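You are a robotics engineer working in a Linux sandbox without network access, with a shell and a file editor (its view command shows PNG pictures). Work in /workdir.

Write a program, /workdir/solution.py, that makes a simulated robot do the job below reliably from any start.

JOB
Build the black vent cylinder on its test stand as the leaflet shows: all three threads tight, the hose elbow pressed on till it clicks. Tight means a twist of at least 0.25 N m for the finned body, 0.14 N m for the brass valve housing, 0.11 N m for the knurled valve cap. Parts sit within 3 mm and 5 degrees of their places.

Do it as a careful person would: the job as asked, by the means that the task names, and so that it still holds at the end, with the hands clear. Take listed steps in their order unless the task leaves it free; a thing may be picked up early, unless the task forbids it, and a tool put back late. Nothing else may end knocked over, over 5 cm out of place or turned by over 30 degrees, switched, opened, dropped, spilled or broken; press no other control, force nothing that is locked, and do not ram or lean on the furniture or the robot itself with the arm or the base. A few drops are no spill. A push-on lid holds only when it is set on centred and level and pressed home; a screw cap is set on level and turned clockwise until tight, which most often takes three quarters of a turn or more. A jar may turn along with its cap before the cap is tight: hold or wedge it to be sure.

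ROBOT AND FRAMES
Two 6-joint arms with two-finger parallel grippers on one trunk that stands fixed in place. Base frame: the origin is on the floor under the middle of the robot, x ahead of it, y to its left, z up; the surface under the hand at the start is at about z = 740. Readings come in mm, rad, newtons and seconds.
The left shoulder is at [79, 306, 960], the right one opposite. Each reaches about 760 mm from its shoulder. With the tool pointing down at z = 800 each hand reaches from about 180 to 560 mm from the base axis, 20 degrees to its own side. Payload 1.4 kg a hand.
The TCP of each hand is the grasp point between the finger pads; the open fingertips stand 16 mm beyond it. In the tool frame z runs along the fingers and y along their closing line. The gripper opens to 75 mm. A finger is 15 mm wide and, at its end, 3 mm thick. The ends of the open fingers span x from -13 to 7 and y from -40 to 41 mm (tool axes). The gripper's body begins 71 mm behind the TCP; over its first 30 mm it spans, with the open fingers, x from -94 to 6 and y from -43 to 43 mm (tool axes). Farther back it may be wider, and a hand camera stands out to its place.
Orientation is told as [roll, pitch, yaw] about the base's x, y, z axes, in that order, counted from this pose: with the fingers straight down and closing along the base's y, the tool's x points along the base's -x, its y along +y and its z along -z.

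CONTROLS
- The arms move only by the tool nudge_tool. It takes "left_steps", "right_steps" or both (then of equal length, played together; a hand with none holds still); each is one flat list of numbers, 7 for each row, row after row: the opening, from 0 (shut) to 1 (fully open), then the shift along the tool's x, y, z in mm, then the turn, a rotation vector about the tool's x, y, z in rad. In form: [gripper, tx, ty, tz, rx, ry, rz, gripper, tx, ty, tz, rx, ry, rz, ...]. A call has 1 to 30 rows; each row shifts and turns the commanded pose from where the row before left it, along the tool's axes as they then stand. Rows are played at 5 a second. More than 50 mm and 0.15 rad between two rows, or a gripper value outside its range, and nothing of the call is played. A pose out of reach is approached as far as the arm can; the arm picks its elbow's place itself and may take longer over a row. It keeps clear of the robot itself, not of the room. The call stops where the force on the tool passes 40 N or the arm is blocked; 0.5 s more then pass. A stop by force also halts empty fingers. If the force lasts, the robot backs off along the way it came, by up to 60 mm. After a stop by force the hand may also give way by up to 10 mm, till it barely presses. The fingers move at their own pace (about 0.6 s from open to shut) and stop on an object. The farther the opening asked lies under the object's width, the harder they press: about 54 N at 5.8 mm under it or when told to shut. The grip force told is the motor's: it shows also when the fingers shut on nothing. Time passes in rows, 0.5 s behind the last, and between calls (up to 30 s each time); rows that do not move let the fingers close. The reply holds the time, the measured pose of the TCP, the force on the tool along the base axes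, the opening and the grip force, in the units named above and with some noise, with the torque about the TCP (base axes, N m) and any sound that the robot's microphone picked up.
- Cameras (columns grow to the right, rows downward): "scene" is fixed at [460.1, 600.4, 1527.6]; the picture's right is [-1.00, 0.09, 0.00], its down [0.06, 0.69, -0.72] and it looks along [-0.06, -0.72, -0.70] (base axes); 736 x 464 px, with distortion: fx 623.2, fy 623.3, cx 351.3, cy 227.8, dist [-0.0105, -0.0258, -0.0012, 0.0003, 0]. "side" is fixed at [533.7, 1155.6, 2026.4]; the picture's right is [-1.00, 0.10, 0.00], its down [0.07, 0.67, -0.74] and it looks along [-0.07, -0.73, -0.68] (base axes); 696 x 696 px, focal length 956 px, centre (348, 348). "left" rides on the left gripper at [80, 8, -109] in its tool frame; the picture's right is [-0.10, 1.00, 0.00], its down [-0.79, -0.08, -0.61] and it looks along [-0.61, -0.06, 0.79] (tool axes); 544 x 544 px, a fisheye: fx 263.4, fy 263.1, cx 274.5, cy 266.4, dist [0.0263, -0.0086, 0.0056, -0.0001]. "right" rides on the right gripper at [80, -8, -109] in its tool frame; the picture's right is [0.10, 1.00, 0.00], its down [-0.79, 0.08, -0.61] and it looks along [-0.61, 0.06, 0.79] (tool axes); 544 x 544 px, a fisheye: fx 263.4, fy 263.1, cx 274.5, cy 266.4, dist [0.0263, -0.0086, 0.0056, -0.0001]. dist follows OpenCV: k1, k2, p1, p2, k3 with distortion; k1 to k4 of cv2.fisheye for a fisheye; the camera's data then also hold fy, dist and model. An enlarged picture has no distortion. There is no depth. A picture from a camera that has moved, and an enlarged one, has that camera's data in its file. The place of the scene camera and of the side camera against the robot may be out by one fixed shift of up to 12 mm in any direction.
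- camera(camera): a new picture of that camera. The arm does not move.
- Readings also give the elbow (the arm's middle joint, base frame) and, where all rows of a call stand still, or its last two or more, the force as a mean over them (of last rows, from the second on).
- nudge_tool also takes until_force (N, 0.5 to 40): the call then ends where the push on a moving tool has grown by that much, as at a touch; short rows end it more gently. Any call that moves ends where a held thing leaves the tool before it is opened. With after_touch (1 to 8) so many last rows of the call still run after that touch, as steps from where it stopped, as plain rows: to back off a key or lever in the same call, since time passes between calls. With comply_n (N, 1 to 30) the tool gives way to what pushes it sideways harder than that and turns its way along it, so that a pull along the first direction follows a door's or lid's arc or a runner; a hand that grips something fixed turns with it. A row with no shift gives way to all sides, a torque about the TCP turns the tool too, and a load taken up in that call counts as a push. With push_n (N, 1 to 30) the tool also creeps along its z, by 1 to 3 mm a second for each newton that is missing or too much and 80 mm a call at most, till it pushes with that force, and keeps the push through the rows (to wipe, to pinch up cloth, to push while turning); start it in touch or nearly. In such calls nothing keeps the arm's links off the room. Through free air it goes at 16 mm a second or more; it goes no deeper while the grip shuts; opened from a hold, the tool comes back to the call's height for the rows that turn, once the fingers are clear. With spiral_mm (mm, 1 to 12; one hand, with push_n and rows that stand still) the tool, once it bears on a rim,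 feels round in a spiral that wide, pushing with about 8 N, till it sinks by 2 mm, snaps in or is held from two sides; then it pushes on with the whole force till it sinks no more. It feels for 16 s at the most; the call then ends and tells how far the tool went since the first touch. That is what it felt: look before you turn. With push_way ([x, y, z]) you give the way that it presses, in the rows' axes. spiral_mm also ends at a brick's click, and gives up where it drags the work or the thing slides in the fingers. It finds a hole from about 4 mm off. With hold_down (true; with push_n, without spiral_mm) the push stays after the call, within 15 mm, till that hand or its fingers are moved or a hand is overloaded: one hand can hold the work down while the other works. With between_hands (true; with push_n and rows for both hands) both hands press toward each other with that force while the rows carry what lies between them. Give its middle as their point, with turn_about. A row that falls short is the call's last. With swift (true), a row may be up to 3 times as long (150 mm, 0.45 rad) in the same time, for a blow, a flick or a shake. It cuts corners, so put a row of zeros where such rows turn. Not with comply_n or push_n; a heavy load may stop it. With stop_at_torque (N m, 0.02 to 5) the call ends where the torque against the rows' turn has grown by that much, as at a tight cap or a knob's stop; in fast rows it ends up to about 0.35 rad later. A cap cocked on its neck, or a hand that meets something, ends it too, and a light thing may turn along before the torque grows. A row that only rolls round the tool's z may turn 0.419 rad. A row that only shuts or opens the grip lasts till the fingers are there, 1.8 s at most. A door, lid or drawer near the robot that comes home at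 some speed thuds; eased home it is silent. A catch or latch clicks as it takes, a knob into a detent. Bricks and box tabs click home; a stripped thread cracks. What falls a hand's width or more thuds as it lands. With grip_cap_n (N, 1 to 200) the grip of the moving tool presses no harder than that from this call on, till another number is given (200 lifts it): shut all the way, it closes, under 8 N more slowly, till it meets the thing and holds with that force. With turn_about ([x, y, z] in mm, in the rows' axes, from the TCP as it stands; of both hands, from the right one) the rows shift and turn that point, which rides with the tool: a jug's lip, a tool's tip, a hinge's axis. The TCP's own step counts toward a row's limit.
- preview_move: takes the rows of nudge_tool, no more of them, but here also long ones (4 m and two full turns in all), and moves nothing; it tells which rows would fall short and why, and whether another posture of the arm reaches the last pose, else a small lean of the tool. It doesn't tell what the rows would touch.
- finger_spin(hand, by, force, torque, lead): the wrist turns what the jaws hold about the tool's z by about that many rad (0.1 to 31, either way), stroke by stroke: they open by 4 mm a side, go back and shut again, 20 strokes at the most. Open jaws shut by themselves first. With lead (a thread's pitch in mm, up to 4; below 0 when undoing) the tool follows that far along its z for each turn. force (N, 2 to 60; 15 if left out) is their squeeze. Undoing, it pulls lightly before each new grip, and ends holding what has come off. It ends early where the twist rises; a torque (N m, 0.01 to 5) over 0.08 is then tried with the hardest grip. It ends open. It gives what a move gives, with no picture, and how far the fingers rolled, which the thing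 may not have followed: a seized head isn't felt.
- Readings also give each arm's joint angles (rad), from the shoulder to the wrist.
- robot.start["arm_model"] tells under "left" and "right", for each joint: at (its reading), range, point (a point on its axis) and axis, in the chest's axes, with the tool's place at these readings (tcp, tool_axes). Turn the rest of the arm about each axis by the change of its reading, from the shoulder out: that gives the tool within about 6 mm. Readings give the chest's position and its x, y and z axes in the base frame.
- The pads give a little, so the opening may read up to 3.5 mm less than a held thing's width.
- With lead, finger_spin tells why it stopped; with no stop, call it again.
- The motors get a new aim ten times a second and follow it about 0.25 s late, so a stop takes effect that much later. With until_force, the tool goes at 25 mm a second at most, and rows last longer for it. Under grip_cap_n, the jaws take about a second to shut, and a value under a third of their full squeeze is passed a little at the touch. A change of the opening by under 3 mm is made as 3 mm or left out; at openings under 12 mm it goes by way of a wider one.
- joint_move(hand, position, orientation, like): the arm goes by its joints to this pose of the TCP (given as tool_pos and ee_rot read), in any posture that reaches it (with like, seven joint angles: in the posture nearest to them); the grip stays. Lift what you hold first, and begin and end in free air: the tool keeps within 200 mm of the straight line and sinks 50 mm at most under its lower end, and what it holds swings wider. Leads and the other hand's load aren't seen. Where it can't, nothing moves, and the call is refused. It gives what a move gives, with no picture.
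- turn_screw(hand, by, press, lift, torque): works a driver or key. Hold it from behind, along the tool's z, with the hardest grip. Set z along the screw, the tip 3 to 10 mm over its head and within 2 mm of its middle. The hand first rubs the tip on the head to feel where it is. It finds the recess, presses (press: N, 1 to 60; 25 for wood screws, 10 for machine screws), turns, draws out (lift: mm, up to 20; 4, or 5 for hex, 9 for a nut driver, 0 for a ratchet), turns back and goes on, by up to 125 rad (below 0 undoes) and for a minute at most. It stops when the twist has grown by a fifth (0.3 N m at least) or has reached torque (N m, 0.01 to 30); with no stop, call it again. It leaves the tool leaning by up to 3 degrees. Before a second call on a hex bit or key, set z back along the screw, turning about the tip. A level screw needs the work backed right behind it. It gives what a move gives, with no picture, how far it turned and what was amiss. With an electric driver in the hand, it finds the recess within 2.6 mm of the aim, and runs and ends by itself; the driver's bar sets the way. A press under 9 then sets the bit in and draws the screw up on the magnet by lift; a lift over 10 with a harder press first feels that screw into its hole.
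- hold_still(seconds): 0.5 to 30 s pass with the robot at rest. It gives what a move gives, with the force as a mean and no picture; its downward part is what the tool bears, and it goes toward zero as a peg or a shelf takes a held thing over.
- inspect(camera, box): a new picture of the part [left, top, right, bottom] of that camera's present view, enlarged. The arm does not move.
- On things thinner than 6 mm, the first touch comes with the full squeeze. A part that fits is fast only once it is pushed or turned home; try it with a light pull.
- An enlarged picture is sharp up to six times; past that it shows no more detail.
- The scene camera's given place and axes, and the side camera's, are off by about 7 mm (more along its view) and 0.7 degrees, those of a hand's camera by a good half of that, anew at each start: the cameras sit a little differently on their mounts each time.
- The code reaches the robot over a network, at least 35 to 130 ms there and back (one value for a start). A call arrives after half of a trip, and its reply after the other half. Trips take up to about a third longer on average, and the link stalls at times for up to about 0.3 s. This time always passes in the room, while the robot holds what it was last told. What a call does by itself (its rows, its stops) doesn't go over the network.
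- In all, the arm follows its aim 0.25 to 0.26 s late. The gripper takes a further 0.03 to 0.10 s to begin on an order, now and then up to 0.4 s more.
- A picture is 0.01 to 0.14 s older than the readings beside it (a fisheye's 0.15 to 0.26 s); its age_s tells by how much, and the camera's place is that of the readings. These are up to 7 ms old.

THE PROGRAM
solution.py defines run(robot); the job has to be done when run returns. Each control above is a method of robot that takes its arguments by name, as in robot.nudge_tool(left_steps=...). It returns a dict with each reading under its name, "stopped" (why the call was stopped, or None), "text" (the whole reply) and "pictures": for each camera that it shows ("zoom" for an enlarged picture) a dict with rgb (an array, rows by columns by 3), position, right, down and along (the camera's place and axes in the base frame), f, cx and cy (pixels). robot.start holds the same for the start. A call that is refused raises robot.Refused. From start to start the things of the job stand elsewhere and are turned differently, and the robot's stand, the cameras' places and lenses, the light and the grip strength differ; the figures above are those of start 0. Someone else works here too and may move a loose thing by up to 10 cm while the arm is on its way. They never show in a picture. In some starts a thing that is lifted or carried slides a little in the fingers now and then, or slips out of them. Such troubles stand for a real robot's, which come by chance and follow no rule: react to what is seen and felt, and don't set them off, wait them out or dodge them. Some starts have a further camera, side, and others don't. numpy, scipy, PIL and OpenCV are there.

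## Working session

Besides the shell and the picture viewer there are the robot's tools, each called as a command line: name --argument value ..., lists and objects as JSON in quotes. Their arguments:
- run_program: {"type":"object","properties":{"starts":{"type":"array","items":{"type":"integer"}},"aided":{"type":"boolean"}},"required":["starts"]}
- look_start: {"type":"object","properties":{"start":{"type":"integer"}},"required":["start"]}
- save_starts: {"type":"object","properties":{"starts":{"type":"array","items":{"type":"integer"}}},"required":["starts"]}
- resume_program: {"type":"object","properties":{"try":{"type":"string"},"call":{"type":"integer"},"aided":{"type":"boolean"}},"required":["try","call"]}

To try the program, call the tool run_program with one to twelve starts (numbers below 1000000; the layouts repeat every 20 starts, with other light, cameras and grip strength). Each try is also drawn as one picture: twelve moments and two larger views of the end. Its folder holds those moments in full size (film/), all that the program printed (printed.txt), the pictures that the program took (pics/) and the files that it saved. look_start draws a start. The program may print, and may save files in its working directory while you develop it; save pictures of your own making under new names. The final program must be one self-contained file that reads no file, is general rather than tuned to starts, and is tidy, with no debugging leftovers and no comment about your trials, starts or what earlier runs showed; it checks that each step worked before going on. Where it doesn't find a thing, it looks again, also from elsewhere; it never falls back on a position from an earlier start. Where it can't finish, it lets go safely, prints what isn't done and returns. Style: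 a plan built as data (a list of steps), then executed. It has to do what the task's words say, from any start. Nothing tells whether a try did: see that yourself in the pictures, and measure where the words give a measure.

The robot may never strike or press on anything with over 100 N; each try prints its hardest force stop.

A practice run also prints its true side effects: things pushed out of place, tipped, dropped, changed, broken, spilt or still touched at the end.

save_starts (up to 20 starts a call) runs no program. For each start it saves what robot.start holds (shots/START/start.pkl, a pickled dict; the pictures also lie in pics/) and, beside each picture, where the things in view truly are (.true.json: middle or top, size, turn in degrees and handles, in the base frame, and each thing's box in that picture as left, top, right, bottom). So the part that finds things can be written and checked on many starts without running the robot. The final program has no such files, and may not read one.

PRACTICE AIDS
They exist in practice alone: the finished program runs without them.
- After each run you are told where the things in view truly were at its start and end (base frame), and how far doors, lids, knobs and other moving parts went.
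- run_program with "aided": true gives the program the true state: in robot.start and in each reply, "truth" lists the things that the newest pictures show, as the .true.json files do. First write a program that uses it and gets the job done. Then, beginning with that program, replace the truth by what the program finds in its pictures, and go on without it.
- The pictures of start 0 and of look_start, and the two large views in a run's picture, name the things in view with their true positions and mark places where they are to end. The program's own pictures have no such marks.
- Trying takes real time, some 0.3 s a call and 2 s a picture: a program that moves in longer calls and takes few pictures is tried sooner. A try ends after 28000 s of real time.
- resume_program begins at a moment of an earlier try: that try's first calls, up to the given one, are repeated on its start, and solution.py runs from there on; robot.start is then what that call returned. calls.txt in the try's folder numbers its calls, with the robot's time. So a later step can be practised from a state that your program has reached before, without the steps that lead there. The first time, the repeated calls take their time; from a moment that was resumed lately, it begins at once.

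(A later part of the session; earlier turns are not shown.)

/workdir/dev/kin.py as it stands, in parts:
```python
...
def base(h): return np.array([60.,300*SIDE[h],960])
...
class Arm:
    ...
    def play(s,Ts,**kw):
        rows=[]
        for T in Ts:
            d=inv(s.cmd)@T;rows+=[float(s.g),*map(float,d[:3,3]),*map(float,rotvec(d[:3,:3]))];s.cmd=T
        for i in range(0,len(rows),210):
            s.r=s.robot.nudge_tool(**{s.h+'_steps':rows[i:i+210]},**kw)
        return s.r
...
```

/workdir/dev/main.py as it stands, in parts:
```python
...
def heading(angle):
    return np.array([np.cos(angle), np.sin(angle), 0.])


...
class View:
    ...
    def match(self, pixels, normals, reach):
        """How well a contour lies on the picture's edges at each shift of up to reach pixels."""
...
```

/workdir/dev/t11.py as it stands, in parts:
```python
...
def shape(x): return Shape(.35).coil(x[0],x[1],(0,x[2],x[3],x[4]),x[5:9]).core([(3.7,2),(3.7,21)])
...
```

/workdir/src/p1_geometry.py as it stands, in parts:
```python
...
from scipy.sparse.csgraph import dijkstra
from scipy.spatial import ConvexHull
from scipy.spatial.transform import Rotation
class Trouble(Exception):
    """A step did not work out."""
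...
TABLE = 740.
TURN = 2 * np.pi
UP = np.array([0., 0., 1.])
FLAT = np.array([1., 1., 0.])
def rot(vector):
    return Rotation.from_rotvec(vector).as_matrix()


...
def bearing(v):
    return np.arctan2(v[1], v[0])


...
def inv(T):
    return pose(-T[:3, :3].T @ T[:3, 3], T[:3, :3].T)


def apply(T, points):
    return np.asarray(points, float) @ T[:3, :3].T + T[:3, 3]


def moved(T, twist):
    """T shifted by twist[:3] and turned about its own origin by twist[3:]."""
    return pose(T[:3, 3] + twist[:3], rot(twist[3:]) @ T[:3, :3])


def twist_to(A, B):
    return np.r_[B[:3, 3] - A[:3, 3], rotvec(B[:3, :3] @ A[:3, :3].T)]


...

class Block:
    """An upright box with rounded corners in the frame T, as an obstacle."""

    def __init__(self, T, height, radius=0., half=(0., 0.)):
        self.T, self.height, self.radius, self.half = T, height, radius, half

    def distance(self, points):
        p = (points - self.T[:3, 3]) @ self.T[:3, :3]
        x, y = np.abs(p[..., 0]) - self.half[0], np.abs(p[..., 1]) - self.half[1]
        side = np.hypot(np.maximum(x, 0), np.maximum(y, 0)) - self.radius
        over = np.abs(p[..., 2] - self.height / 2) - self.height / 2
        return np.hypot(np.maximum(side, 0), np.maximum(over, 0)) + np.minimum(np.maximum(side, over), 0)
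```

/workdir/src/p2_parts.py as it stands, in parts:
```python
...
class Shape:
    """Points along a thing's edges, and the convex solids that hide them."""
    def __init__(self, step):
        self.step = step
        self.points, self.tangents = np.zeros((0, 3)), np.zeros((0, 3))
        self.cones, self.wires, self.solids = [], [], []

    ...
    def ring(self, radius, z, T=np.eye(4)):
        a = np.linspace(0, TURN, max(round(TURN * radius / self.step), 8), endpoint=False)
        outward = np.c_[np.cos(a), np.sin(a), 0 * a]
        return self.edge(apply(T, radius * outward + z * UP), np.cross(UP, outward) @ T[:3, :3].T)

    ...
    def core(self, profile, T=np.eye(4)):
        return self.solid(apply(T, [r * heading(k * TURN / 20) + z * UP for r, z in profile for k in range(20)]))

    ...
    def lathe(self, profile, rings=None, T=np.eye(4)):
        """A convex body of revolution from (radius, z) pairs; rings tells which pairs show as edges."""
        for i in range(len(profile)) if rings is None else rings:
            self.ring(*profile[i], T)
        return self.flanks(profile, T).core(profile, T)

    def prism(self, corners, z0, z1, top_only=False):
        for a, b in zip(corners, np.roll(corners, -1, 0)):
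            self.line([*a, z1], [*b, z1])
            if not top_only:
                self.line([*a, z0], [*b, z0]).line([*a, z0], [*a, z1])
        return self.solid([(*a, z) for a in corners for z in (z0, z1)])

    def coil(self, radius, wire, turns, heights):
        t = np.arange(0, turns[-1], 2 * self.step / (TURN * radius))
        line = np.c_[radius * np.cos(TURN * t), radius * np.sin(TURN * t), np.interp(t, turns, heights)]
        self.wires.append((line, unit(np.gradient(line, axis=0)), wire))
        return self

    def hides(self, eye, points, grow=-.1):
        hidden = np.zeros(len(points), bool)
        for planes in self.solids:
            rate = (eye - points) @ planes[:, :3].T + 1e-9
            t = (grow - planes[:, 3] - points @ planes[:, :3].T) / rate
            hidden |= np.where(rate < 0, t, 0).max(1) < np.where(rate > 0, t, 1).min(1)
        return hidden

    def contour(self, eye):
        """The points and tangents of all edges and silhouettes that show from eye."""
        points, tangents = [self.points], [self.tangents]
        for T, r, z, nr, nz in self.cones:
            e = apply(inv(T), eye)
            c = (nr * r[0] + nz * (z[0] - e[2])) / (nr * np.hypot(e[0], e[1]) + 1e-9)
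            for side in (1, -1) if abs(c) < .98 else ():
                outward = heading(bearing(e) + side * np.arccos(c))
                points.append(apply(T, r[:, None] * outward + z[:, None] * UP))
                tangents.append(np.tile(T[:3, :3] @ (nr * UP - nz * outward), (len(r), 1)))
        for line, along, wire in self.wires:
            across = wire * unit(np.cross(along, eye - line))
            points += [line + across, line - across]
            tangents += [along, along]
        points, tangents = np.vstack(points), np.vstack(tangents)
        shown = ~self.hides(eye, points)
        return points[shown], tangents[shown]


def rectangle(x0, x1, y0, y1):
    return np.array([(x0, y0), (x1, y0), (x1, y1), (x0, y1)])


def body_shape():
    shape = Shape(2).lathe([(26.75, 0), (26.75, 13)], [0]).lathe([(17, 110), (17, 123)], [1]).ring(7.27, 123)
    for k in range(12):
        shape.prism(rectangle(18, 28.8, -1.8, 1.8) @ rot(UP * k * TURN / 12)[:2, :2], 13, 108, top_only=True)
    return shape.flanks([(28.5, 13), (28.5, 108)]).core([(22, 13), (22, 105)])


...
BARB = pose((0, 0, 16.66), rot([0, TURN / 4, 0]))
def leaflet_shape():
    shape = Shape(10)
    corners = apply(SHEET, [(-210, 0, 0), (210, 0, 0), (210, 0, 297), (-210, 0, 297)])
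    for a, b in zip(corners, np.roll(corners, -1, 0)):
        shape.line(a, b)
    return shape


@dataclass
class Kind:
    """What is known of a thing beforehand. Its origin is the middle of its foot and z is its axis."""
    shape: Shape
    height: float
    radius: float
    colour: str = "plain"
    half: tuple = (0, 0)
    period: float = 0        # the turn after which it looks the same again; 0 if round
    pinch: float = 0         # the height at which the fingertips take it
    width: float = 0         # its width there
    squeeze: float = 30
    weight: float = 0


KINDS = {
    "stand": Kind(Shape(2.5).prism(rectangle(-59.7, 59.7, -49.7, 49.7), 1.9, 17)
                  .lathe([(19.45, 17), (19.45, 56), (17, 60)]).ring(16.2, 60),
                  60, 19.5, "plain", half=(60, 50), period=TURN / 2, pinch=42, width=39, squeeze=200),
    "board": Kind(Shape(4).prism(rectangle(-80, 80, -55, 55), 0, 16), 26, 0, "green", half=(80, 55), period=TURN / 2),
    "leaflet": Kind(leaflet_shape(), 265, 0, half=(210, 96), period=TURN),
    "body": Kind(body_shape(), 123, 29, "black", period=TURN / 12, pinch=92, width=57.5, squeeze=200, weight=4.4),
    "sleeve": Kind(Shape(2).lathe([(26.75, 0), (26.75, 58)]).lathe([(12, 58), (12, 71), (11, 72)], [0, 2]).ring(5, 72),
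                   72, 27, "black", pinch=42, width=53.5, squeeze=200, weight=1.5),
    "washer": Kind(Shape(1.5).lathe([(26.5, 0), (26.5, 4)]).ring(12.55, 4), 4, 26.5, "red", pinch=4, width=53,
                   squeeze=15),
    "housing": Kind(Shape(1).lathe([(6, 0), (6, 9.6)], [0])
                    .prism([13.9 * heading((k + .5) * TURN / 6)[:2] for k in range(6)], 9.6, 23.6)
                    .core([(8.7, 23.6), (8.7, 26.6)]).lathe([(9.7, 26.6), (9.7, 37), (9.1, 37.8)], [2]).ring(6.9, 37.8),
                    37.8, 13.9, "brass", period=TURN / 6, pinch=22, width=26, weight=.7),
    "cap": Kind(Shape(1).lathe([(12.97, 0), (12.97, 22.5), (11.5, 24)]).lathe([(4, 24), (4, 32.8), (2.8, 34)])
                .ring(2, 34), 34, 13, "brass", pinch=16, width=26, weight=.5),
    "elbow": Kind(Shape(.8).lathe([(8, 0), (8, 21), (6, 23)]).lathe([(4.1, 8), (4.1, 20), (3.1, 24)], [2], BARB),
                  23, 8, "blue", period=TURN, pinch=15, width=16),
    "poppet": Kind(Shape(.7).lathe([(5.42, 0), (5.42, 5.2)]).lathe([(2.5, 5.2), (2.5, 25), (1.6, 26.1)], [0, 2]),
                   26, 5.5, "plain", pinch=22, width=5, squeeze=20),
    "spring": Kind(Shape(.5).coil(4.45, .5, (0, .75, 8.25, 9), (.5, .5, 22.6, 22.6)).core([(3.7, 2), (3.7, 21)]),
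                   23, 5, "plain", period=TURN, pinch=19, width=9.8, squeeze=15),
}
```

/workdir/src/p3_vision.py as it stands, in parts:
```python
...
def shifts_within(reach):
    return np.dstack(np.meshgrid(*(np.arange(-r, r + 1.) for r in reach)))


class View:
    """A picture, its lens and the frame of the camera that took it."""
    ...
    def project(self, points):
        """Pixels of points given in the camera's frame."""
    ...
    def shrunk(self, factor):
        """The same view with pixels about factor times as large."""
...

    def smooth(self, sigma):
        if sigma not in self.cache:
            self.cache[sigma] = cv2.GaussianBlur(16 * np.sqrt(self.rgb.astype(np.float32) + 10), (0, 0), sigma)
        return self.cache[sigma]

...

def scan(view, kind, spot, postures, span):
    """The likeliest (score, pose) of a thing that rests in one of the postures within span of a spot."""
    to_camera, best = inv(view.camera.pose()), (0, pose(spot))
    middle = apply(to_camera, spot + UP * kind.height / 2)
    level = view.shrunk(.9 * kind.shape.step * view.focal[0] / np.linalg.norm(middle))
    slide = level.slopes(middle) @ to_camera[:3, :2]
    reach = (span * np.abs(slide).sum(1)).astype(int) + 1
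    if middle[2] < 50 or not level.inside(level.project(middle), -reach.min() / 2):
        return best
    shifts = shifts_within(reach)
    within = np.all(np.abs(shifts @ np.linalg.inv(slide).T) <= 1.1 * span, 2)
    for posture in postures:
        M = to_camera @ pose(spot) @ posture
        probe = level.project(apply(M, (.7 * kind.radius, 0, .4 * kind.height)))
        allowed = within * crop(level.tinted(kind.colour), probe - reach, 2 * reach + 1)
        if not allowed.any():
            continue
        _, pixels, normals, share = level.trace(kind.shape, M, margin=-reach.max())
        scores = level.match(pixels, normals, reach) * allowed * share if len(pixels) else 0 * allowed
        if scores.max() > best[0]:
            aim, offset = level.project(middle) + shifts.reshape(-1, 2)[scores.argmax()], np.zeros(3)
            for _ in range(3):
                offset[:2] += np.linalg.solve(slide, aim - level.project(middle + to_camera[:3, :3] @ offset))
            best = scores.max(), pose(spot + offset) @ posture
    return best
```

View /workdir/tmp/a.png

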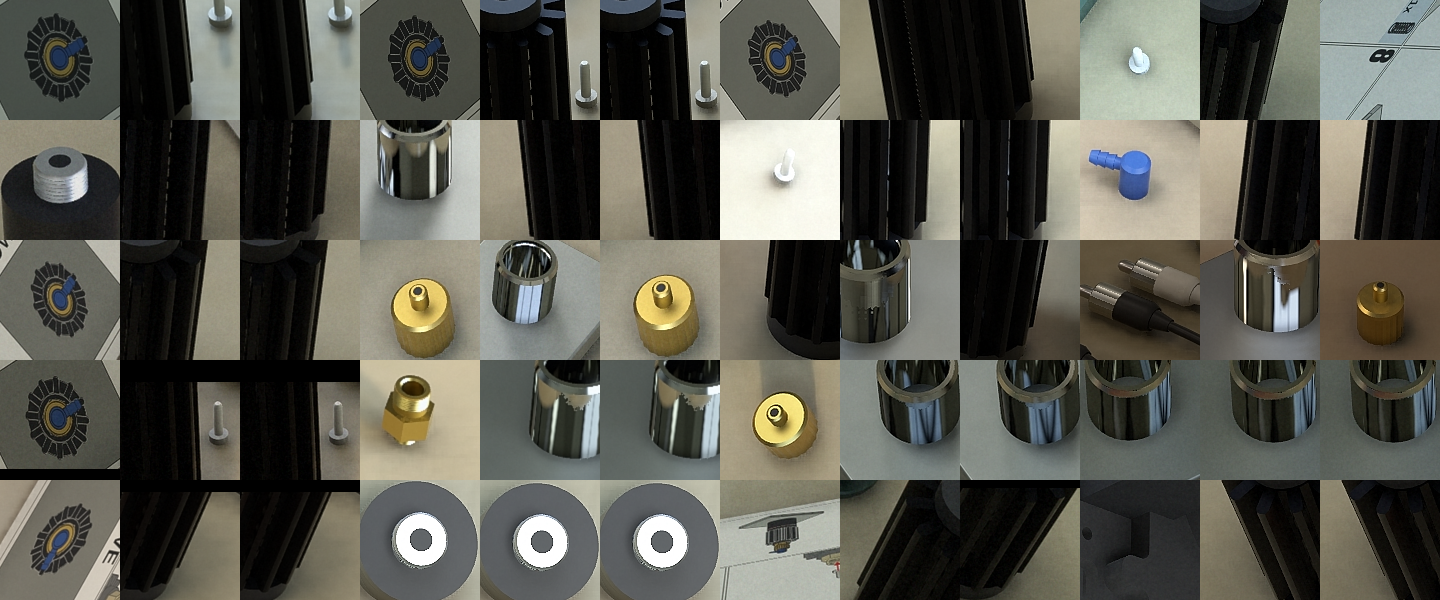

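```bash
cd /workdir; python3 - <<'E'
s=open('src/p2_parts.py').read()
a=s.index('    def coil(');b=s.index('    def hides(')
s=s[:a]+s[b:]
s=s.replace("self.cones, self.wires, self.solids = [], [], []","self.cones, self.solids = [], []")
a=s.index('        for line, along, wire');b=s.index('        points, tangents = np.vstack(points)')
s=s[:a]+s[b:]
a=s.index('@dataclass\nclass Kind')
s=s[:a]+'''@dataclass
class Hold:
    """How the fingers take a thing: the height that their tips reach down to, its width there, and their force."""
    low: float
    width: float
    squeeze: float


@dataclass
class Kind:
    """What is known of a thing beforehand. Its origin is the middle of its foot and z is its axis."""
    shape: Shape
    height: float
    radius: float
    colour: str
    hold: Hold = None
    half: tuple = (0, 0)     # half the sides of a box-shaped thing
    period: float = 0        # the turn after which it looks the same again; 0 if round
    grain: float = 0         # the gap between its wires, if it shows only as a patch of texture
    weight: float = 0
    lift: float = 0          # its height above the table as it is laid out

    @property
    def extent(self):
        return max(self.radius, np.hypot(*self.half))

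    def spins(self, limit=TURN):
        """Turns about its axis, up to a limit either way, close enough for one of them to match."""
        span = min(self.period, 2 * limit)
        count = int(span * self.extent / (5 * self.shape.step)) + 1
        return (np.arange(count) - (count - 1) / 2) * span / count


FULL = 200
KINDS = {
    "washer": Kind(Shape(1.5).lathe([(26.5, 0), (26.5, 4)]).ring(12.55, 4),
                   4, 26.5, "red", Hold(-6, 53, 15), lift=22),
    "board": Kind(Shape(4).prism(rectangle(-80, 80, -55, 55), 0, 16),
                  26, 0, "green", half=(80, 55), period=TURN / 2),
    "stand": Kind(Shape(2.5).prism(rectangle(-59.7, 59.7, -49.7, 49.7), 1.9, 17)
                  .lathe([(19.45, 17), (19.45, 56), (17, 60)]).ring(16.2, 60),
                  60, 19.5, "plain", Hold(28, 39, FULL), half=(60, 50), period=TURN / 2),
    "body": Kind(body_shape(), 123, 29, "black", Hold(82, 57.5, FULL), period=TURN / 12, weight=4.4),
    "sleeve": Kind(Shape(2).lathe([(26.75, 0), (26.75, 58)]).lathe([(12, 58), (12, 71), (11, 72)], [0, 2]).ring(5, 72),
                   72, 27, "black", Hold(32, 53.5, FULL), weight=1.5),
    "cap": Kind(Shape(1).lathe([(12.97, 0), (12.97, 22.5), (11.5, 24)]).lathe([(4, 24), (4, 32.8), (2.8, 34)])
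                .ring(2, 34), 34, 13, "brass", Hold(7, 26, FULL), weight=.5),
    "housing": Kind(Shape(1).lathe([(6, 0), (6, 9.6)], [0])
                    .prism([13.9 * heading((k + .5) * TURN / 6)[:2] for k in range(6)], 9.6, 23.6)
                    .core([(8.7, 23.6), (8.7, 26.6)]).lathe([(9.7, 26.6), (9.7, 37), (9.1, 37.8)], [2]).ring(6.9, 37.8),
                    37.8, 13.9, "brass", Hold(11, 25.7, FULL), period=TURN / 6, weight=.7),
    "elbow": Kind(Shape(.8).lathe([(8, 0), (8, 21), (6, 23)]).lathe([(4.1, 8), (4.1, 20), (3.1, 24)], [2], BARB),
                  23, 8, "blue", Hold(5, 16, FULL), period=TURN),
    "poppet": Kind(Shape(.7).lathe([(5.42, 0), (5.42, 5.2)]).lathe([(2.5, 5.2), (2.5, 25), (1.6, 26.1)], [0, 2]),
                   26, 5.5, "plain", Hold(13, 5, 25)),
    "spring": Kind(Shape(.7).lathe([(5, 0), (5, 23)]), 23, 5, "plain", Hold(11, 9.8, 20), grain=3.2),
    "leaflet": Kind(leaflet_shape(), 265, 0, "plain", half=(210, 96), period=TURN),
}


'''
open('src/p2_parts.py','w').write(s)
E
python3 - <<'E'
import json,glob,numpy as np
for f in sorted(glob.glob('/workdir/runs/024_start7/pics/*.json'))[:12]:
    if 'true' in f: continue
    j=json.load(open(f));print(f[-16:],{k:v for k,v in j.items() if k not in('down','dist')})
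E
cut -c1-200 runs/022_start7/printed.txt | tail -22
```

```text
cs/000_left.json {'position': [247.2, 227.3, 1098.8], 'right': [0.0999, 0.995, 0.0053], 'along': [0.598, -0.0558, -0.7996], 'f': 263.4, 'cx': 274.5, 'cy': 266.4, 'fy': 263.1, 'model': 'fisheye', 'age_s': 0.231}
s/000_right.json {'position': [211.0, -427.1, 1122.2], 'right': [-0.0939, 0.9955, -0.0142], 'along': [0.6146, 0.0467, -0.7874], 'f': 263.4, 'cx': 274.5, 'cy': 266.4, 'fy': 263.1, 'model': 'fisheye', 'age_s': 0.231}
s/000_scene.json {'position': [710.3, -604.2, 1524.4], 'right': [0.9117, 0.4109, 0.0], 'along': [-0.3035, 0.6735, -0.674], 'f': 601.3, 'cx': 351.3, 'cy': 227.8, 'fy': 601.5, 'model': 'radial', 'age_s': 0.036}
cs/000_side.json {'position': [-95.9, 885.8, 1749.1], 'right': [-0.8388, -0.5444, 0.0], 'along': [0.4008, -0.6177, -0.6766], 'f': 956.1, 'cx': 348.0, 'cy': 348.0, 'age_s': 0.046}
cs/001_side.json {'position': [-95.9, 885.8, 1749.1], 'right': [-0.8388, -0.5444, 0.0], 'along': [0.4008, -0.6177, -0.6766], 'f': 956.1, 'cx': 348.0, 'cy': 348.0, 'age_s': 0.045}
s/004_right.json {'position': [401.0, -135.4, 846.9], 'right': [-0.4455, 0.8936, -0.0551], 'along': [0.8949, 0.4462, 0.0014], 'f': 263.4, 'cx': 274.5, 'cy': 266.4, 'fy': 263.1, 'model': 'fisheye', 'age_s': 0.231}
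cs/005_zoom.json {'position': [400.9, -135.4, 846.9], 'right': [-0.4455, 0.8936, -0.0551], 'along': [0.8949, 0.4462, 0.0014], 'f': 1257.0, 'cx': 235.4, 'cy': 1095.1, 'age_s': 0.221}
s/009_right.json {'position': [457.0, -199.4, 844.2], 'right': [-0.8715, 0.487, -0.0582], 'along': [0.4888, 0.8722, -0.0205], 'f': 263.4, 'cx': 274.5, 'cy': 266.4, 'fy': 263.1, 'model': 'fisheye', 'age_s': 0.243}
cs/010_zoom.json {'position': [457.0, -199.4, 844.2], 'right': [-0.8715, 0.487, -0.0582], 'along': [0.4888, 0.8722, -0.0205], 'f': 1303.6, 'cx': 242.5, 'cy': 1070.8, 'age_s': 0.232}
s/013_right.json {'position': [385.7, -53.4, 843.9], 'right': [0.132, 0.9904, -0.0422], 'along': [0.9912, -0.1318, 0.0051], 'f': 263.4, 'cx': 274.5, 'cy': 266.4, 'fy': 263.1, 'model': 'fisheye', 'age_s': 0.216}
cs/014_zoom.json {'position': [385.7, -53.4, 843.9], 'right': [0.132, 0.9904, -0.0422], 'along': [0.9912, -0.1318, 0.0051], 'f': 1297.6, 'cx': 230.8, 'cy': 1072.7, 'age_s': 0.216}
s/018_right.json {'position': [417.8, -126.4, 866.3], 'right': [-0.4619, 0.8854, -0.0512], 'along': [0.8253, 0.4079, -0.3907], 'f': 263.4, 'cx': 274.5, 'cy': 266.4, 'fy': 263.1, 'model': 'fisheye', 'age_s': 0.237}
left_ee_rot: [-0.002, -0.328, -0.012]
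left_ft_force: [0.3, -0.6, -0.3]
left_mean force: [0.96, -0.42, 0.46]
left_moment: [-0.02, 0.03, -0.02]
left_width: 41.9
left_grip_force: 0.0
left_joint angles: [0.192, -0.108, 0.0, 1.778, 1.148, 1.627, 0.169]
left_elbow: [50.9, 302.1, 1221.9]
right_tool_pos: [304.4, 60.2, 1022.4]
right_ee_rot: [0.002, -0.34, 0.928]
right_ft_force: [-2.9, -2.8, -2.6]
right_mean force: [-2.75, -2.8, -3.5]
right_moment: [0.02, -0.1, -0.04]
right_width: 14.5
right_grip_force: 58.6
right_joint angles: [0.976, 0.543, 0.0, 0.955, 1.304, 1.585, 0.044]
right_elbow: [148.0, -170.9, 1186.1]
right joints allow a turn about the tool's z of: [2.094, -2.094]
chest position: [0.0, -0.2, 959.9]
chest axes: [[1.0, 0.0, 0.0], [0.0, 1.0, 0.0], [0.0, 0.0, 1.0]]
pull t=880 None [ 304.514   58.697 1015.593] yaw 0.93 lag [ 3.572  3.901 17.604] F [1.81, 2.92, -2.81] [-0.03, -0.04, 0.01] 14.5 58.3 []
       [('elbow', [297.0, 50.0], -124.0, 0, [992.0, 1015.0]), ('cap', [302.0, 57.0], -143.0, 0, [967.0, 1002.0])]
```

```bash
cd /workdir; python3 - <<'E'
s=open('src/p1_geometry.py').read()
s=s.replace('''class Block:
    """An upright box with rounded corners in the frame T, as an obstacle."""

    def __init__(self, T, height, radius=0., half=(0., 0.)):
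        self.T, self.height, self.radius, self.half = T, height, radius, half
''','''def between(A, B, share):
    return moved(A, share * twist_to(A, B))


class Block:
    """An upright box with rounded corners that stands at a place in the frame T, as an obstacle."""

    def __init__(self, T, height, radius=0., half=(0., 0.), at=(0, 0, 0)):
        self.T, self.height, self.radius, self.half = T @ pose(at), height, radius, half
''')
open('src/p1_geometry.py','w').write(s)

s=open('src/p2_parts.py').read()
s=s.replace('''    half: tuple = (0, 0)     # half the sides of a box-shaped thing
''','''    bulk: tuple = ()         # the blocks that it fills, if it is no plain cylinder
''').replace('''    @property
    def extent(self):
        return max(self.radius, np.hypot(*self.half))
''','''    @property
    def extent(self):
        return np.hypot(*self.shape.points.T[:2]).max()

    def blocks(self, T):
        return [Block(T, *size) for size in self.bulk or [(self.height, self.radius)]]
''').replace('"green", half=(80, 55),','"green", bulk=[(26, 0, (80, 55))],').replace('Hold(28, 39, FULL), half=(60, 50),','Hold(28, 39, FULL), [(17, 0, (60, 50)), (60, 19.5)],').replace('Hold(5, 16, FULL),','Hold(5, 16, FULL), [(23, 8), (9, 4, (8, 0), (12, 0, 12))],').replace('''"plain", half=(210, 96), period=TURN)''','''"plain", period=TURN,
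                    bulk=[(53 * (k + 1), 0, (210, 96 - 14 * k), (0, 14 * k, 0)) for k in range(5)])''').replace("bulk: tuple = ()  ","bulk: list = None")
open('src/p2_parts.py','w').write(s)

s=open('src/p3_vision.py').read()
s=s.replace('''    def smooth(self, sigma):''','''    def suited(self, kind, distance, density):
        """The view in which to seek a kind of thing, with about density pixels to each step of its model."""
        view = self.shrunk(kind.shape.step * self.focal[0] / distance / density)
        if not kind.grain:
            return view
        size = int(kind.grain / 2 * view.focal[0] / distance) * 2 + 1
        if ("texture", size) not in view.cache:
            disc, grey = cv2.getStructuringElement(cv2.MORPH_ELLIPSE, (size, size)), view.smooth(.5).mean(2)
            closed, opened = (cv2.morphologyEx(grey, way, disc) for way in (cv2.MORPH_CLOSE, cv2.MORPH_OPEN))
            texture = view.cache["texture", size] = copy.copy(view)
            texture.rgb, texture.cache = np.dstack(3 * [closed - opened]), {}
        return view.cache["texture", size]

    def smooth(self, sigma):''')
a=s.index('def scan(');b=s.index('    for posture in postures:')
s=s[:a]+'''def scan(view, kind, spot, postures, span, taken):
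    """The likeliest (score, pose) of a thing that rests in one of the postures within span of a spot.

    taken holds the outlines, in the camera's frame, of what is known to be something else.
    """
    to_camera, best = inv(view.camera.pose()), (0, pose(spot))
    middle = apply(to_camera, spot + apply(postures[0], UP * kind.height / 2))
    level = view.suited(kind, middle[2], 1.1)
    slide = level.slopes(middle) @ to_camera[:3, :2]
    reach = (span * np.abs(slide).sum(1)).astype(int) + 1
    shifts = shifts_within(reach)
    within = np.uint8(np.all(np.abs(shifts @ np.linalg.inv(slide).T) <= 1.1 * span, 2))
    for outline in taken:
        cv2.fillConvexPoly(within, cv2.convexHull(np.int32(level.project(outline) - level.project(middle) + reach)), 0)
'''+s[b:]
open('src/p3_vision.py','w').write(s)
E
cat > src/p4_estimator.py <<'E'
# --------------------------------------------------------------------------------------------------- estimation

class Filter:
    """A Kalman filter over the errors of a tree of frames."""

    def __init__(self):
        self.frames, self.P = [], np.zeros((0, 0))

    def add(self, frame):
        self.frames.append(frame)
        self.P = block_diag(self.P, np.zeros((6, 6)))
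        return slice(len(self.P) - 6, len(self.P))

    def update(self, H, information, evidence):
        gain = self.P @ H.T @ np.linalg.inv(np.eye(len(H)) + information @ H @ self.P @ H.T)
        self.P -= gain @ information @ H @ self.P
        self.P = (self.P + self.P.T) / 2
        for frame in self.frames:
            frame.correct(gain[frame.states] @ evidence)

    def save(self):
        return self.P.copy(), [dict(vars(frame)) for frame in self.frames]

    def restore(self, saved):
        self.P = saved[0].copy()
        for frame, values in zip(self.frames, saved[1]):
            vars(frame).update(values)


class Frame:
    """A pose T in a parent frame. Its error, a twist in the parent's axes, is part of the filter's state."""

    def __init__(self, kalman, parent=None, T=np.eye(4), spread=np.zeros(6)):
        self.kalman, self.states, self.spread = kalman, kalman.add(self), np.array(spread)
        self.reset(parent, T, spread)

    def reset(self, parent, T, spread):
        self.parent, self.T = parent, T
        self.forget(0)
        self.loosen(spread)

    def forget(self, keep):
        self.kalman.P[self.states] *= keep
        self.kalman.P[:, self.states] *= keep

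    def loosen(self, spread):
        """Allows for an unseen twist of about that size."""
        self.kalman.P[self.states, self.states] += np.diag(np.square(spread))

    def relax(self, keep):
        """For play and flex, which keep only a share of their state through a move."""
        self.T = between(np.eye(4), self.T, keep)
        self.forget(keep)
        self.loosen(self.spread * np.sqrt(1 - keep ** 2))

    def correct(self, error):
        self.T = moved(self.T, error)

    def pose(self):
        return self.parent.pose() @ self.T if self.parent else self.T

    def place(self):
        return self.pose()[:3, 3]

    def own_slopes(self, point):
        return np.block([[np.eye(3), np.cross(point - self.T[:3, 3], np.eye(3))], [np.zeros((3, 3)), np.eye(3)]])

    def slopes(self, point):
        """How a point that rides on this frame shifts and turns with each of the filter's states."""
        J = self.parent.slopes(point) if self.parent else np.zeros((6, len(self.kalman.P)))
        above = self.parent.pose() if self.parent else np.eye(4)
        J[:, self.states] = np.kron(np.eye(2), above[:3, :3]) @ self.own_slopes(apply(inv(above), point))
        return J


class Camera(Frame):
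    def __init__(self, kalman, name, picture, parent, mount, spread):
        u, _, vt = np.linalg.svd(np.transpose([picture["right"], picture["down"], picture["along"]]))
        super().__init__(kalman, parent, inv(mount) @ pose(picture["position"], u @ vt), spread)
        self.name, self.lens = name, View(picture, self)


class Thing(Frame):
    def __init__(self, kalman, name):
        super().__init__(kalman)
        self.name, self.kind, self.known = name, KINDS[name], False

    def put(self, parent, T, spread, spin=0.):
        self.reset(parent, T, spread)
        self.unsettle(spin)
        self.known = True

    def unsettle(self, spin):
        """Allows for an unseen turn about its own axis."""
        axis = np.r_[0, 0, 0, self.T[:3, 2]] * min(spin, self.kind.period / 2)
        self.kalman.P[self.states, self.states] += np.outer(axis, axis)

    def blocks(self):
        return self.kind.blocks(self.pose())


E
cat > src/p5_arm.py <<'E'
# --------------------------------------------------------------------------------------------------------- arms

LINKS = np.array([[20, 0, 0], [0, 0, 264], [-60, 0, 245], [0, 0, 74], [0, 0, 0], [44, 0, 166.3]])
AXES = np.eye(3)[[2, 1, 1, 1, 0, 2]]
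LOWEST = np.array([-2.4, -1.45, .55, -1.46, -1.46, -1.98])
HIGHEST = np.array([2.4, 1.98, 2.98, 1.46, 1.46, 1.98])
STIFFNESS = np.array([80, 80, 80, 10, 10, 10])
DOWN = np.diag([-1., 1., -1.])
WIDEST = 75.
PINCH = np.array([-1., 0., 8.])
PLATFORM = Block(pose((0, 0, 0)), 890, 0, (150, 450))
FINGER_BALLS = np.array([(0, 1, 12, 4), (-2, 2, 2, 5), (1, 4, -12, 6), (-16, 4, -12, 8), (-4, 8, -30, 10),
                         (-28, 8, -30, 12), (-9, 13, -52, 15), (-35, 13, -52, 15), (-60, 13, -56, 14)], float)
HAND_BALLS = np.array([*itertools.product((-10, -44, -78), (-27, 0, 27), (-77,), (19,)), (-85, 0, -103, 22),
                       *((-44, 0, z, 32) for z in (-115, -150, -185)), (15, 0, -110, 15), (50, 0, -115, 15)], float)


def chain(q):
    """The tool's pose, and the places and axes of the joints, in the arm's own frame."""
    R, p, places, axes = np.eye(3), np.zeros(3), [], []
    for turn, axis, link in zip(rot(AXES * q[:, None]), AXES, LINKS):
        places.append(p)
        axes.append(R @ axis)
        R = R @ turn
        p = p + R @ link
    return pose(p, R), np.array(places), np.array(axes)


def jacobian(q, point):
    _, places, axes = chain(q)
    return np.c_[np.cross(axes, point - places), axes].T


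def angles(T):
    """The joint angles for a pose of the tool; the elbow comes out straight if it lies too far."""
    wrist = apply(T, -LINKS[5])
    yaw = bearing(wrist)
    R = rot(-yaw * UP) @ T[:3, :3]
    pitch = np.arctan2(R[0, 2], R[2, 2]) % TURN
    out = np.hypot(*wrist[:2]) - LINKS[0, 0] - LINKS[3, 2] * np.sin(pitch)
    up = wrist[2] - LINKS[3, 2] * np.cos(pitch)
    upper, fore = np.linalg.norm(LINKS[1:3], axis=1)
    bend = np.arccos(np.clip((out ** 2 + up ** 2 - upper ** 2 - fore ** 2) / (2 * upper * fore), -1, 1))
    shoulder = np.arctan2(out, up) - np.arctan2(fore * np.sin(bend), upper + fore * np.cos(bend))
    elbow = bend - np.arctan2(LINKS[2, 0], LINKS[2, 2])
    return np.array([yaw, shoulder, elbow, pitch - shoulder - elbow, -np.arcsin(R[1, 2]), np.arctan2(*R[1, :2])])


def hand_pose(pinch, yaw, lean):
    """The hand with its fingertips round a point, pointing down but leaning out toward yaw."""
    R = rot(UP * yaw) @ rot([0, -lean, 0]) @ DOWN
    return pose(pinch - R @ PINCH, R)


def grasp_pose(low, yaw, lean):
    """The hand round an upright axis, with its fingertips reaching down to the point low."""
    return hand_pose(low + UP * ((16 - PINCH[2]) * np.cos(lean) + (6 - PINCH[0]) * np.sin(lean)), yaw, lean)


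class Joints(Frame):
    """An arm's chain; its errors are those of the joint readings."""
    q = offsets = np.zeros(6)

    def correct(self, error):
        self.offsets = self.offsets + error
        self.T = chain(self.q + self.offsets)[0]

    def own_slopes(self, point):
        return jacobian(self.q + self.offsets, point)


class Arm:
    """One arm. Poses are true ones as far as the filter knows; joint angles are those that the motors read."""

    def __init__(self, cell, name):
        self.cell, self.name, self.side = cell, name, 1 if name == "left" else -1
        self.root = pose((60, 300 * self.side, 960))
        kalman, start = cell.kalman, cell.robot.start
        self.base = Frame(kalman, None, self.root, (7, 7, 7, .01, .01, .01))
        self.play = Frame(kalman, self.base, spread=(0, 0, 0, 0, 0, .0025))
        self.joints = Joints(kalman, self.play, spread=np.full(6, .03))
        self.hand = Frame(kalman, self.joints, spread=(.4, .4, .4, .002, .002, .002))
        self.camera = Camera(kalman, name, start["pictures"][name], self.hand, self.root @ self.reading(start),
                             (4, 4, 4, .006, .006, .006))
        self.command, self.sag, self.opening, self.held = self.reading(start), np.zeros(6), WIDEST, None
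        self.read(start)
        self.goal = self.hand.pose()

    @property
    def other(self):
        return next(arm for arm in self.cell.arms if arm is not self)

    def reading(self, reply):
        R = Rotation.from_euler("xyz", reply[self.name + "_ee_rot"]).as_matrix() @ DOWN
        return inv(self.root) @ pose(reply[self.name + "_tool_pos"], R)

    def read(self, reply):
        q = angles(self.reading(reply))
        change, self.joints.q = q - self.joints.q, q
        self.joints.correct(0)
        self.play.relax(np.exp(-abs(change[0]) / .002))
        self.hand.relax(np.exp(-2 * np.linalg.norm(change)))
        self.width, self.moment = reply[self.name + "_width"], np.array(reply[self.name + "_moment"])

    def facing(self, point):
        return bearing(point - self.base.place())

    def reach(self, point):
        return np.linalg.norm((point - self.base.place()) * FLAT)

    def solve(self, T):
        return angles(inv(self.play.pose()) @ T @ inv(self.hand.T)) - self.joints.offsets

    def pose_at(self, q):
        return self.play.pose() @ chain(q + self.joints.offsets)[0] @ self.hand.T

    def balls(self, q, opening):
        """Spheres (x, y, z, radius) that fill the fingers, the hand, the arm and what it holds, in that order."""
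        T, places, _ = chain(q + self.joints.offsets)
        finger = FINGER_BALLS + (0, opening / 2, 0, 0)
        hand = np.vstack([finger, finger * (1, -1, 1, 1), HAND_BALLS, (88, 8 * self.side, -121, 18)])
        links = np.vstack([np.linspace(places[k], places[k + 1], n) for k, n in ((1, 6), (2, 7), (3, 3))])
        centres, radii = np.vstack([apply(T, hand[:, :3]), links]), np.r_[hand[:, 3], np.full(len(links), 38)]
        if self.held:
            points = self.held.kind.shape.points
            load = apply(T @ self.held.T, points[::len(points) // 40])
            centres, radii = np.vstack([centres, load]), np.r_[radii, np.zeros(len(load))]
        return np.c_[apply(self.play.pose(), centres), radii]

    def clearance(self, blocks, opening, beside=None):
        """A function that tells the gap to the blocks, the table and the other arm at given joint angles."""
        others = self.other.balls(self.other.joints.q if beside is None else beside, self.other.opening)

        def gap(q):
            if np.any(q < LOWEST) or np.any(q > HIGHEST):
                return -np.inf
            balls = self.balls(q, opening)
            centres, radii = balls[:, :3], balls[:, 3]
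            distances = [centres[:, 2] - TABLE, (cdist(centres, others[:, :3]) - others[:, 3]).min(1) - 15,
                         *(block.distance(centres) for block in (PLATFORM, *blocks))]
            return (np.min(distances, 0) - radii).min()
        return gap

    def route(self, goal):
        """Joint angles at the corners of a free way to goal."""
        gap = self.clearance(self.cell.blocks(self.held), self.width)
        stations = [angles(hand_pose(reach * heading(yaw) + UP * up, yaw, lean))
                    for yaw in (self.joints.q[0], goal[0], (self.joints.q[0] + goal[0]) / 2)
                    for reach, up, lean in ((220, 20, .2), (280, 90, .6), (350, -20, .3), (420, 130, .8),
                                            (500, -40, .6), (540, 90, .9))]
        nodes = np.array([np.clip(self.joints.q, LOWEST, HIGHEST), goal, *stations])
        margins = np.minimum([gap(q) for q in nodes], 22)
        cost = cdist(nodes, nodes) + .3
        cost[:, 2:][:, margins[2:] < 22] = np.inf
        while np.isfinite(margins[1]):
            lengths, before = dijkstra(cost, indices=0, return_predecessors=True)
            if np.isinf(lengths[1]):
                break
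            way = [1]
            while way[0]:
                way.insert(0, before[way[0]])
            for a, b in zip(way, way[1:]):
                steps = np.linspace(nodes[a], nodes[b], int(20 * cost[a, b]))[1:-1]
                if any(gap(q) < min(margins[a], margins[b]) - 3 for q in steps):
                    cost[a, b] = np.inf
                    break
            else:
                return nodes[way]
        raise Trouble(f"the {self.name} arm has no free way")

    def follow(self, path, force=np.zeros(3), still=1, **options):
        """Runs through joint angles, one a row, bearing what is held and pushing with a force. Tells of a stop."""
        rows = []
        for q in [*path] + still * [path[-1]]:
            T = chain(q)[0]
            point = apply(T @ self.held.T, UP * self.held.kind.height / 2) if self.held else apply(T, PINCH)
            load = force + UP * (self.held.kind.weight if self.held else 0)
            target = chain(q + self.sag + load @ jacobian(q, point)[:3] / 1000 / STIFFNESS)[0]
            step = twist_to(self.command, target)
            for share in range(int(max(np.linalg.norm(step[:3]) / 48, np.linalg.norm(step[3:]) / .145)) + 1, 0, -1):
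                following = between(self.command, target, 1 / share)
                rows += [self.opening / WIDEST, *twist_to(np.eye(4), inv(self.command) @ following)]
                self.command = following
        self.goal = self.pose_at(path[-1])
        for first in range(0, len(rows), 210):
            stop = self.nudge(rows[first:first + 210], **options)
            if stop:
                return stop
        return None

    def nudge(self, rows, **options):
        reply = self.cell.call("nudge_tool", **{self.name + "_steps": [float(value) for value in rows]}, **options)
        if reply["stopped"]:
            self.command, self.goal = self.reading(reply), self.hand.pose()
        return reply["stopped"]

    def grip(self, opening, force=FULL):
        self.opening = min(opening, WIDEST)
        self.nudge(2 * [self.opening / WIDEST, 0, 0, 0, 0, 0, 0], grip_cap_n=force)

    def go(self, path, force=np.zeros(3)):
        stop = self.follow(path, force)
        if stop:
            raise Trouble(f"the {self.name} arm was stopped: {stop}")

    def glide(self, T, pace=12., force=np.zeros(3)):
        """Goes straight to T, by pace mm a row."""
        step = twist_to(self.goal, T)
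        count = int(max(np.linalg.norm(step[:3]), 150 * np.linalg.norm(step[3:])) / pace) + 1
        self.go([self.solve(between(self.goal, T, (k + 1) / count)) for k in range(count)], force)

    def trim(self, gain=.7):
        """Learns from how far the soft joints have come to rest off the goal."""
        self.sag = np.clip(self.sag + gain * (self.solve(self.goal) - self.joints.q), -.08, .08)

    def settle(self, T, tolerance=1.):
        """Goes straight to T through free air and corrects till it is there."""
        self.glide(T)
        for _ in range(6):
            if np.linalg.norm(twist_to(self.hand.pose(), T) * (1, 1, .7, 40, 40, 20)) < tolerance:
                break
            self.trim()
            self.glide(T)

    def travel(self, T):
        """Goes to T round whatever is in the way."""
        corners, path = self.route(self.solve(T)), []
        for a, b in zip(corners, corners[1:]):
            step = twist_to(chain(a)[0], chain(b)[0])
            u = np.linspace(0, 1, int(max(np.linalg.norm(step[:3]) / 26, np.linalg.norm(step[3:]) / .09)) + 3)[1:]
            path += list(a + np.outer(u * u * (3 - 2 * u), b - a))
        self.go(path)


E
sed -i 's/^from scipy.spatial import ConvexHull/from scipy.spatial import ConvexHull\nfrom scipy.spatial.distance import cdist/' src/p1_geometry.py
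```

```text
(no output)
```

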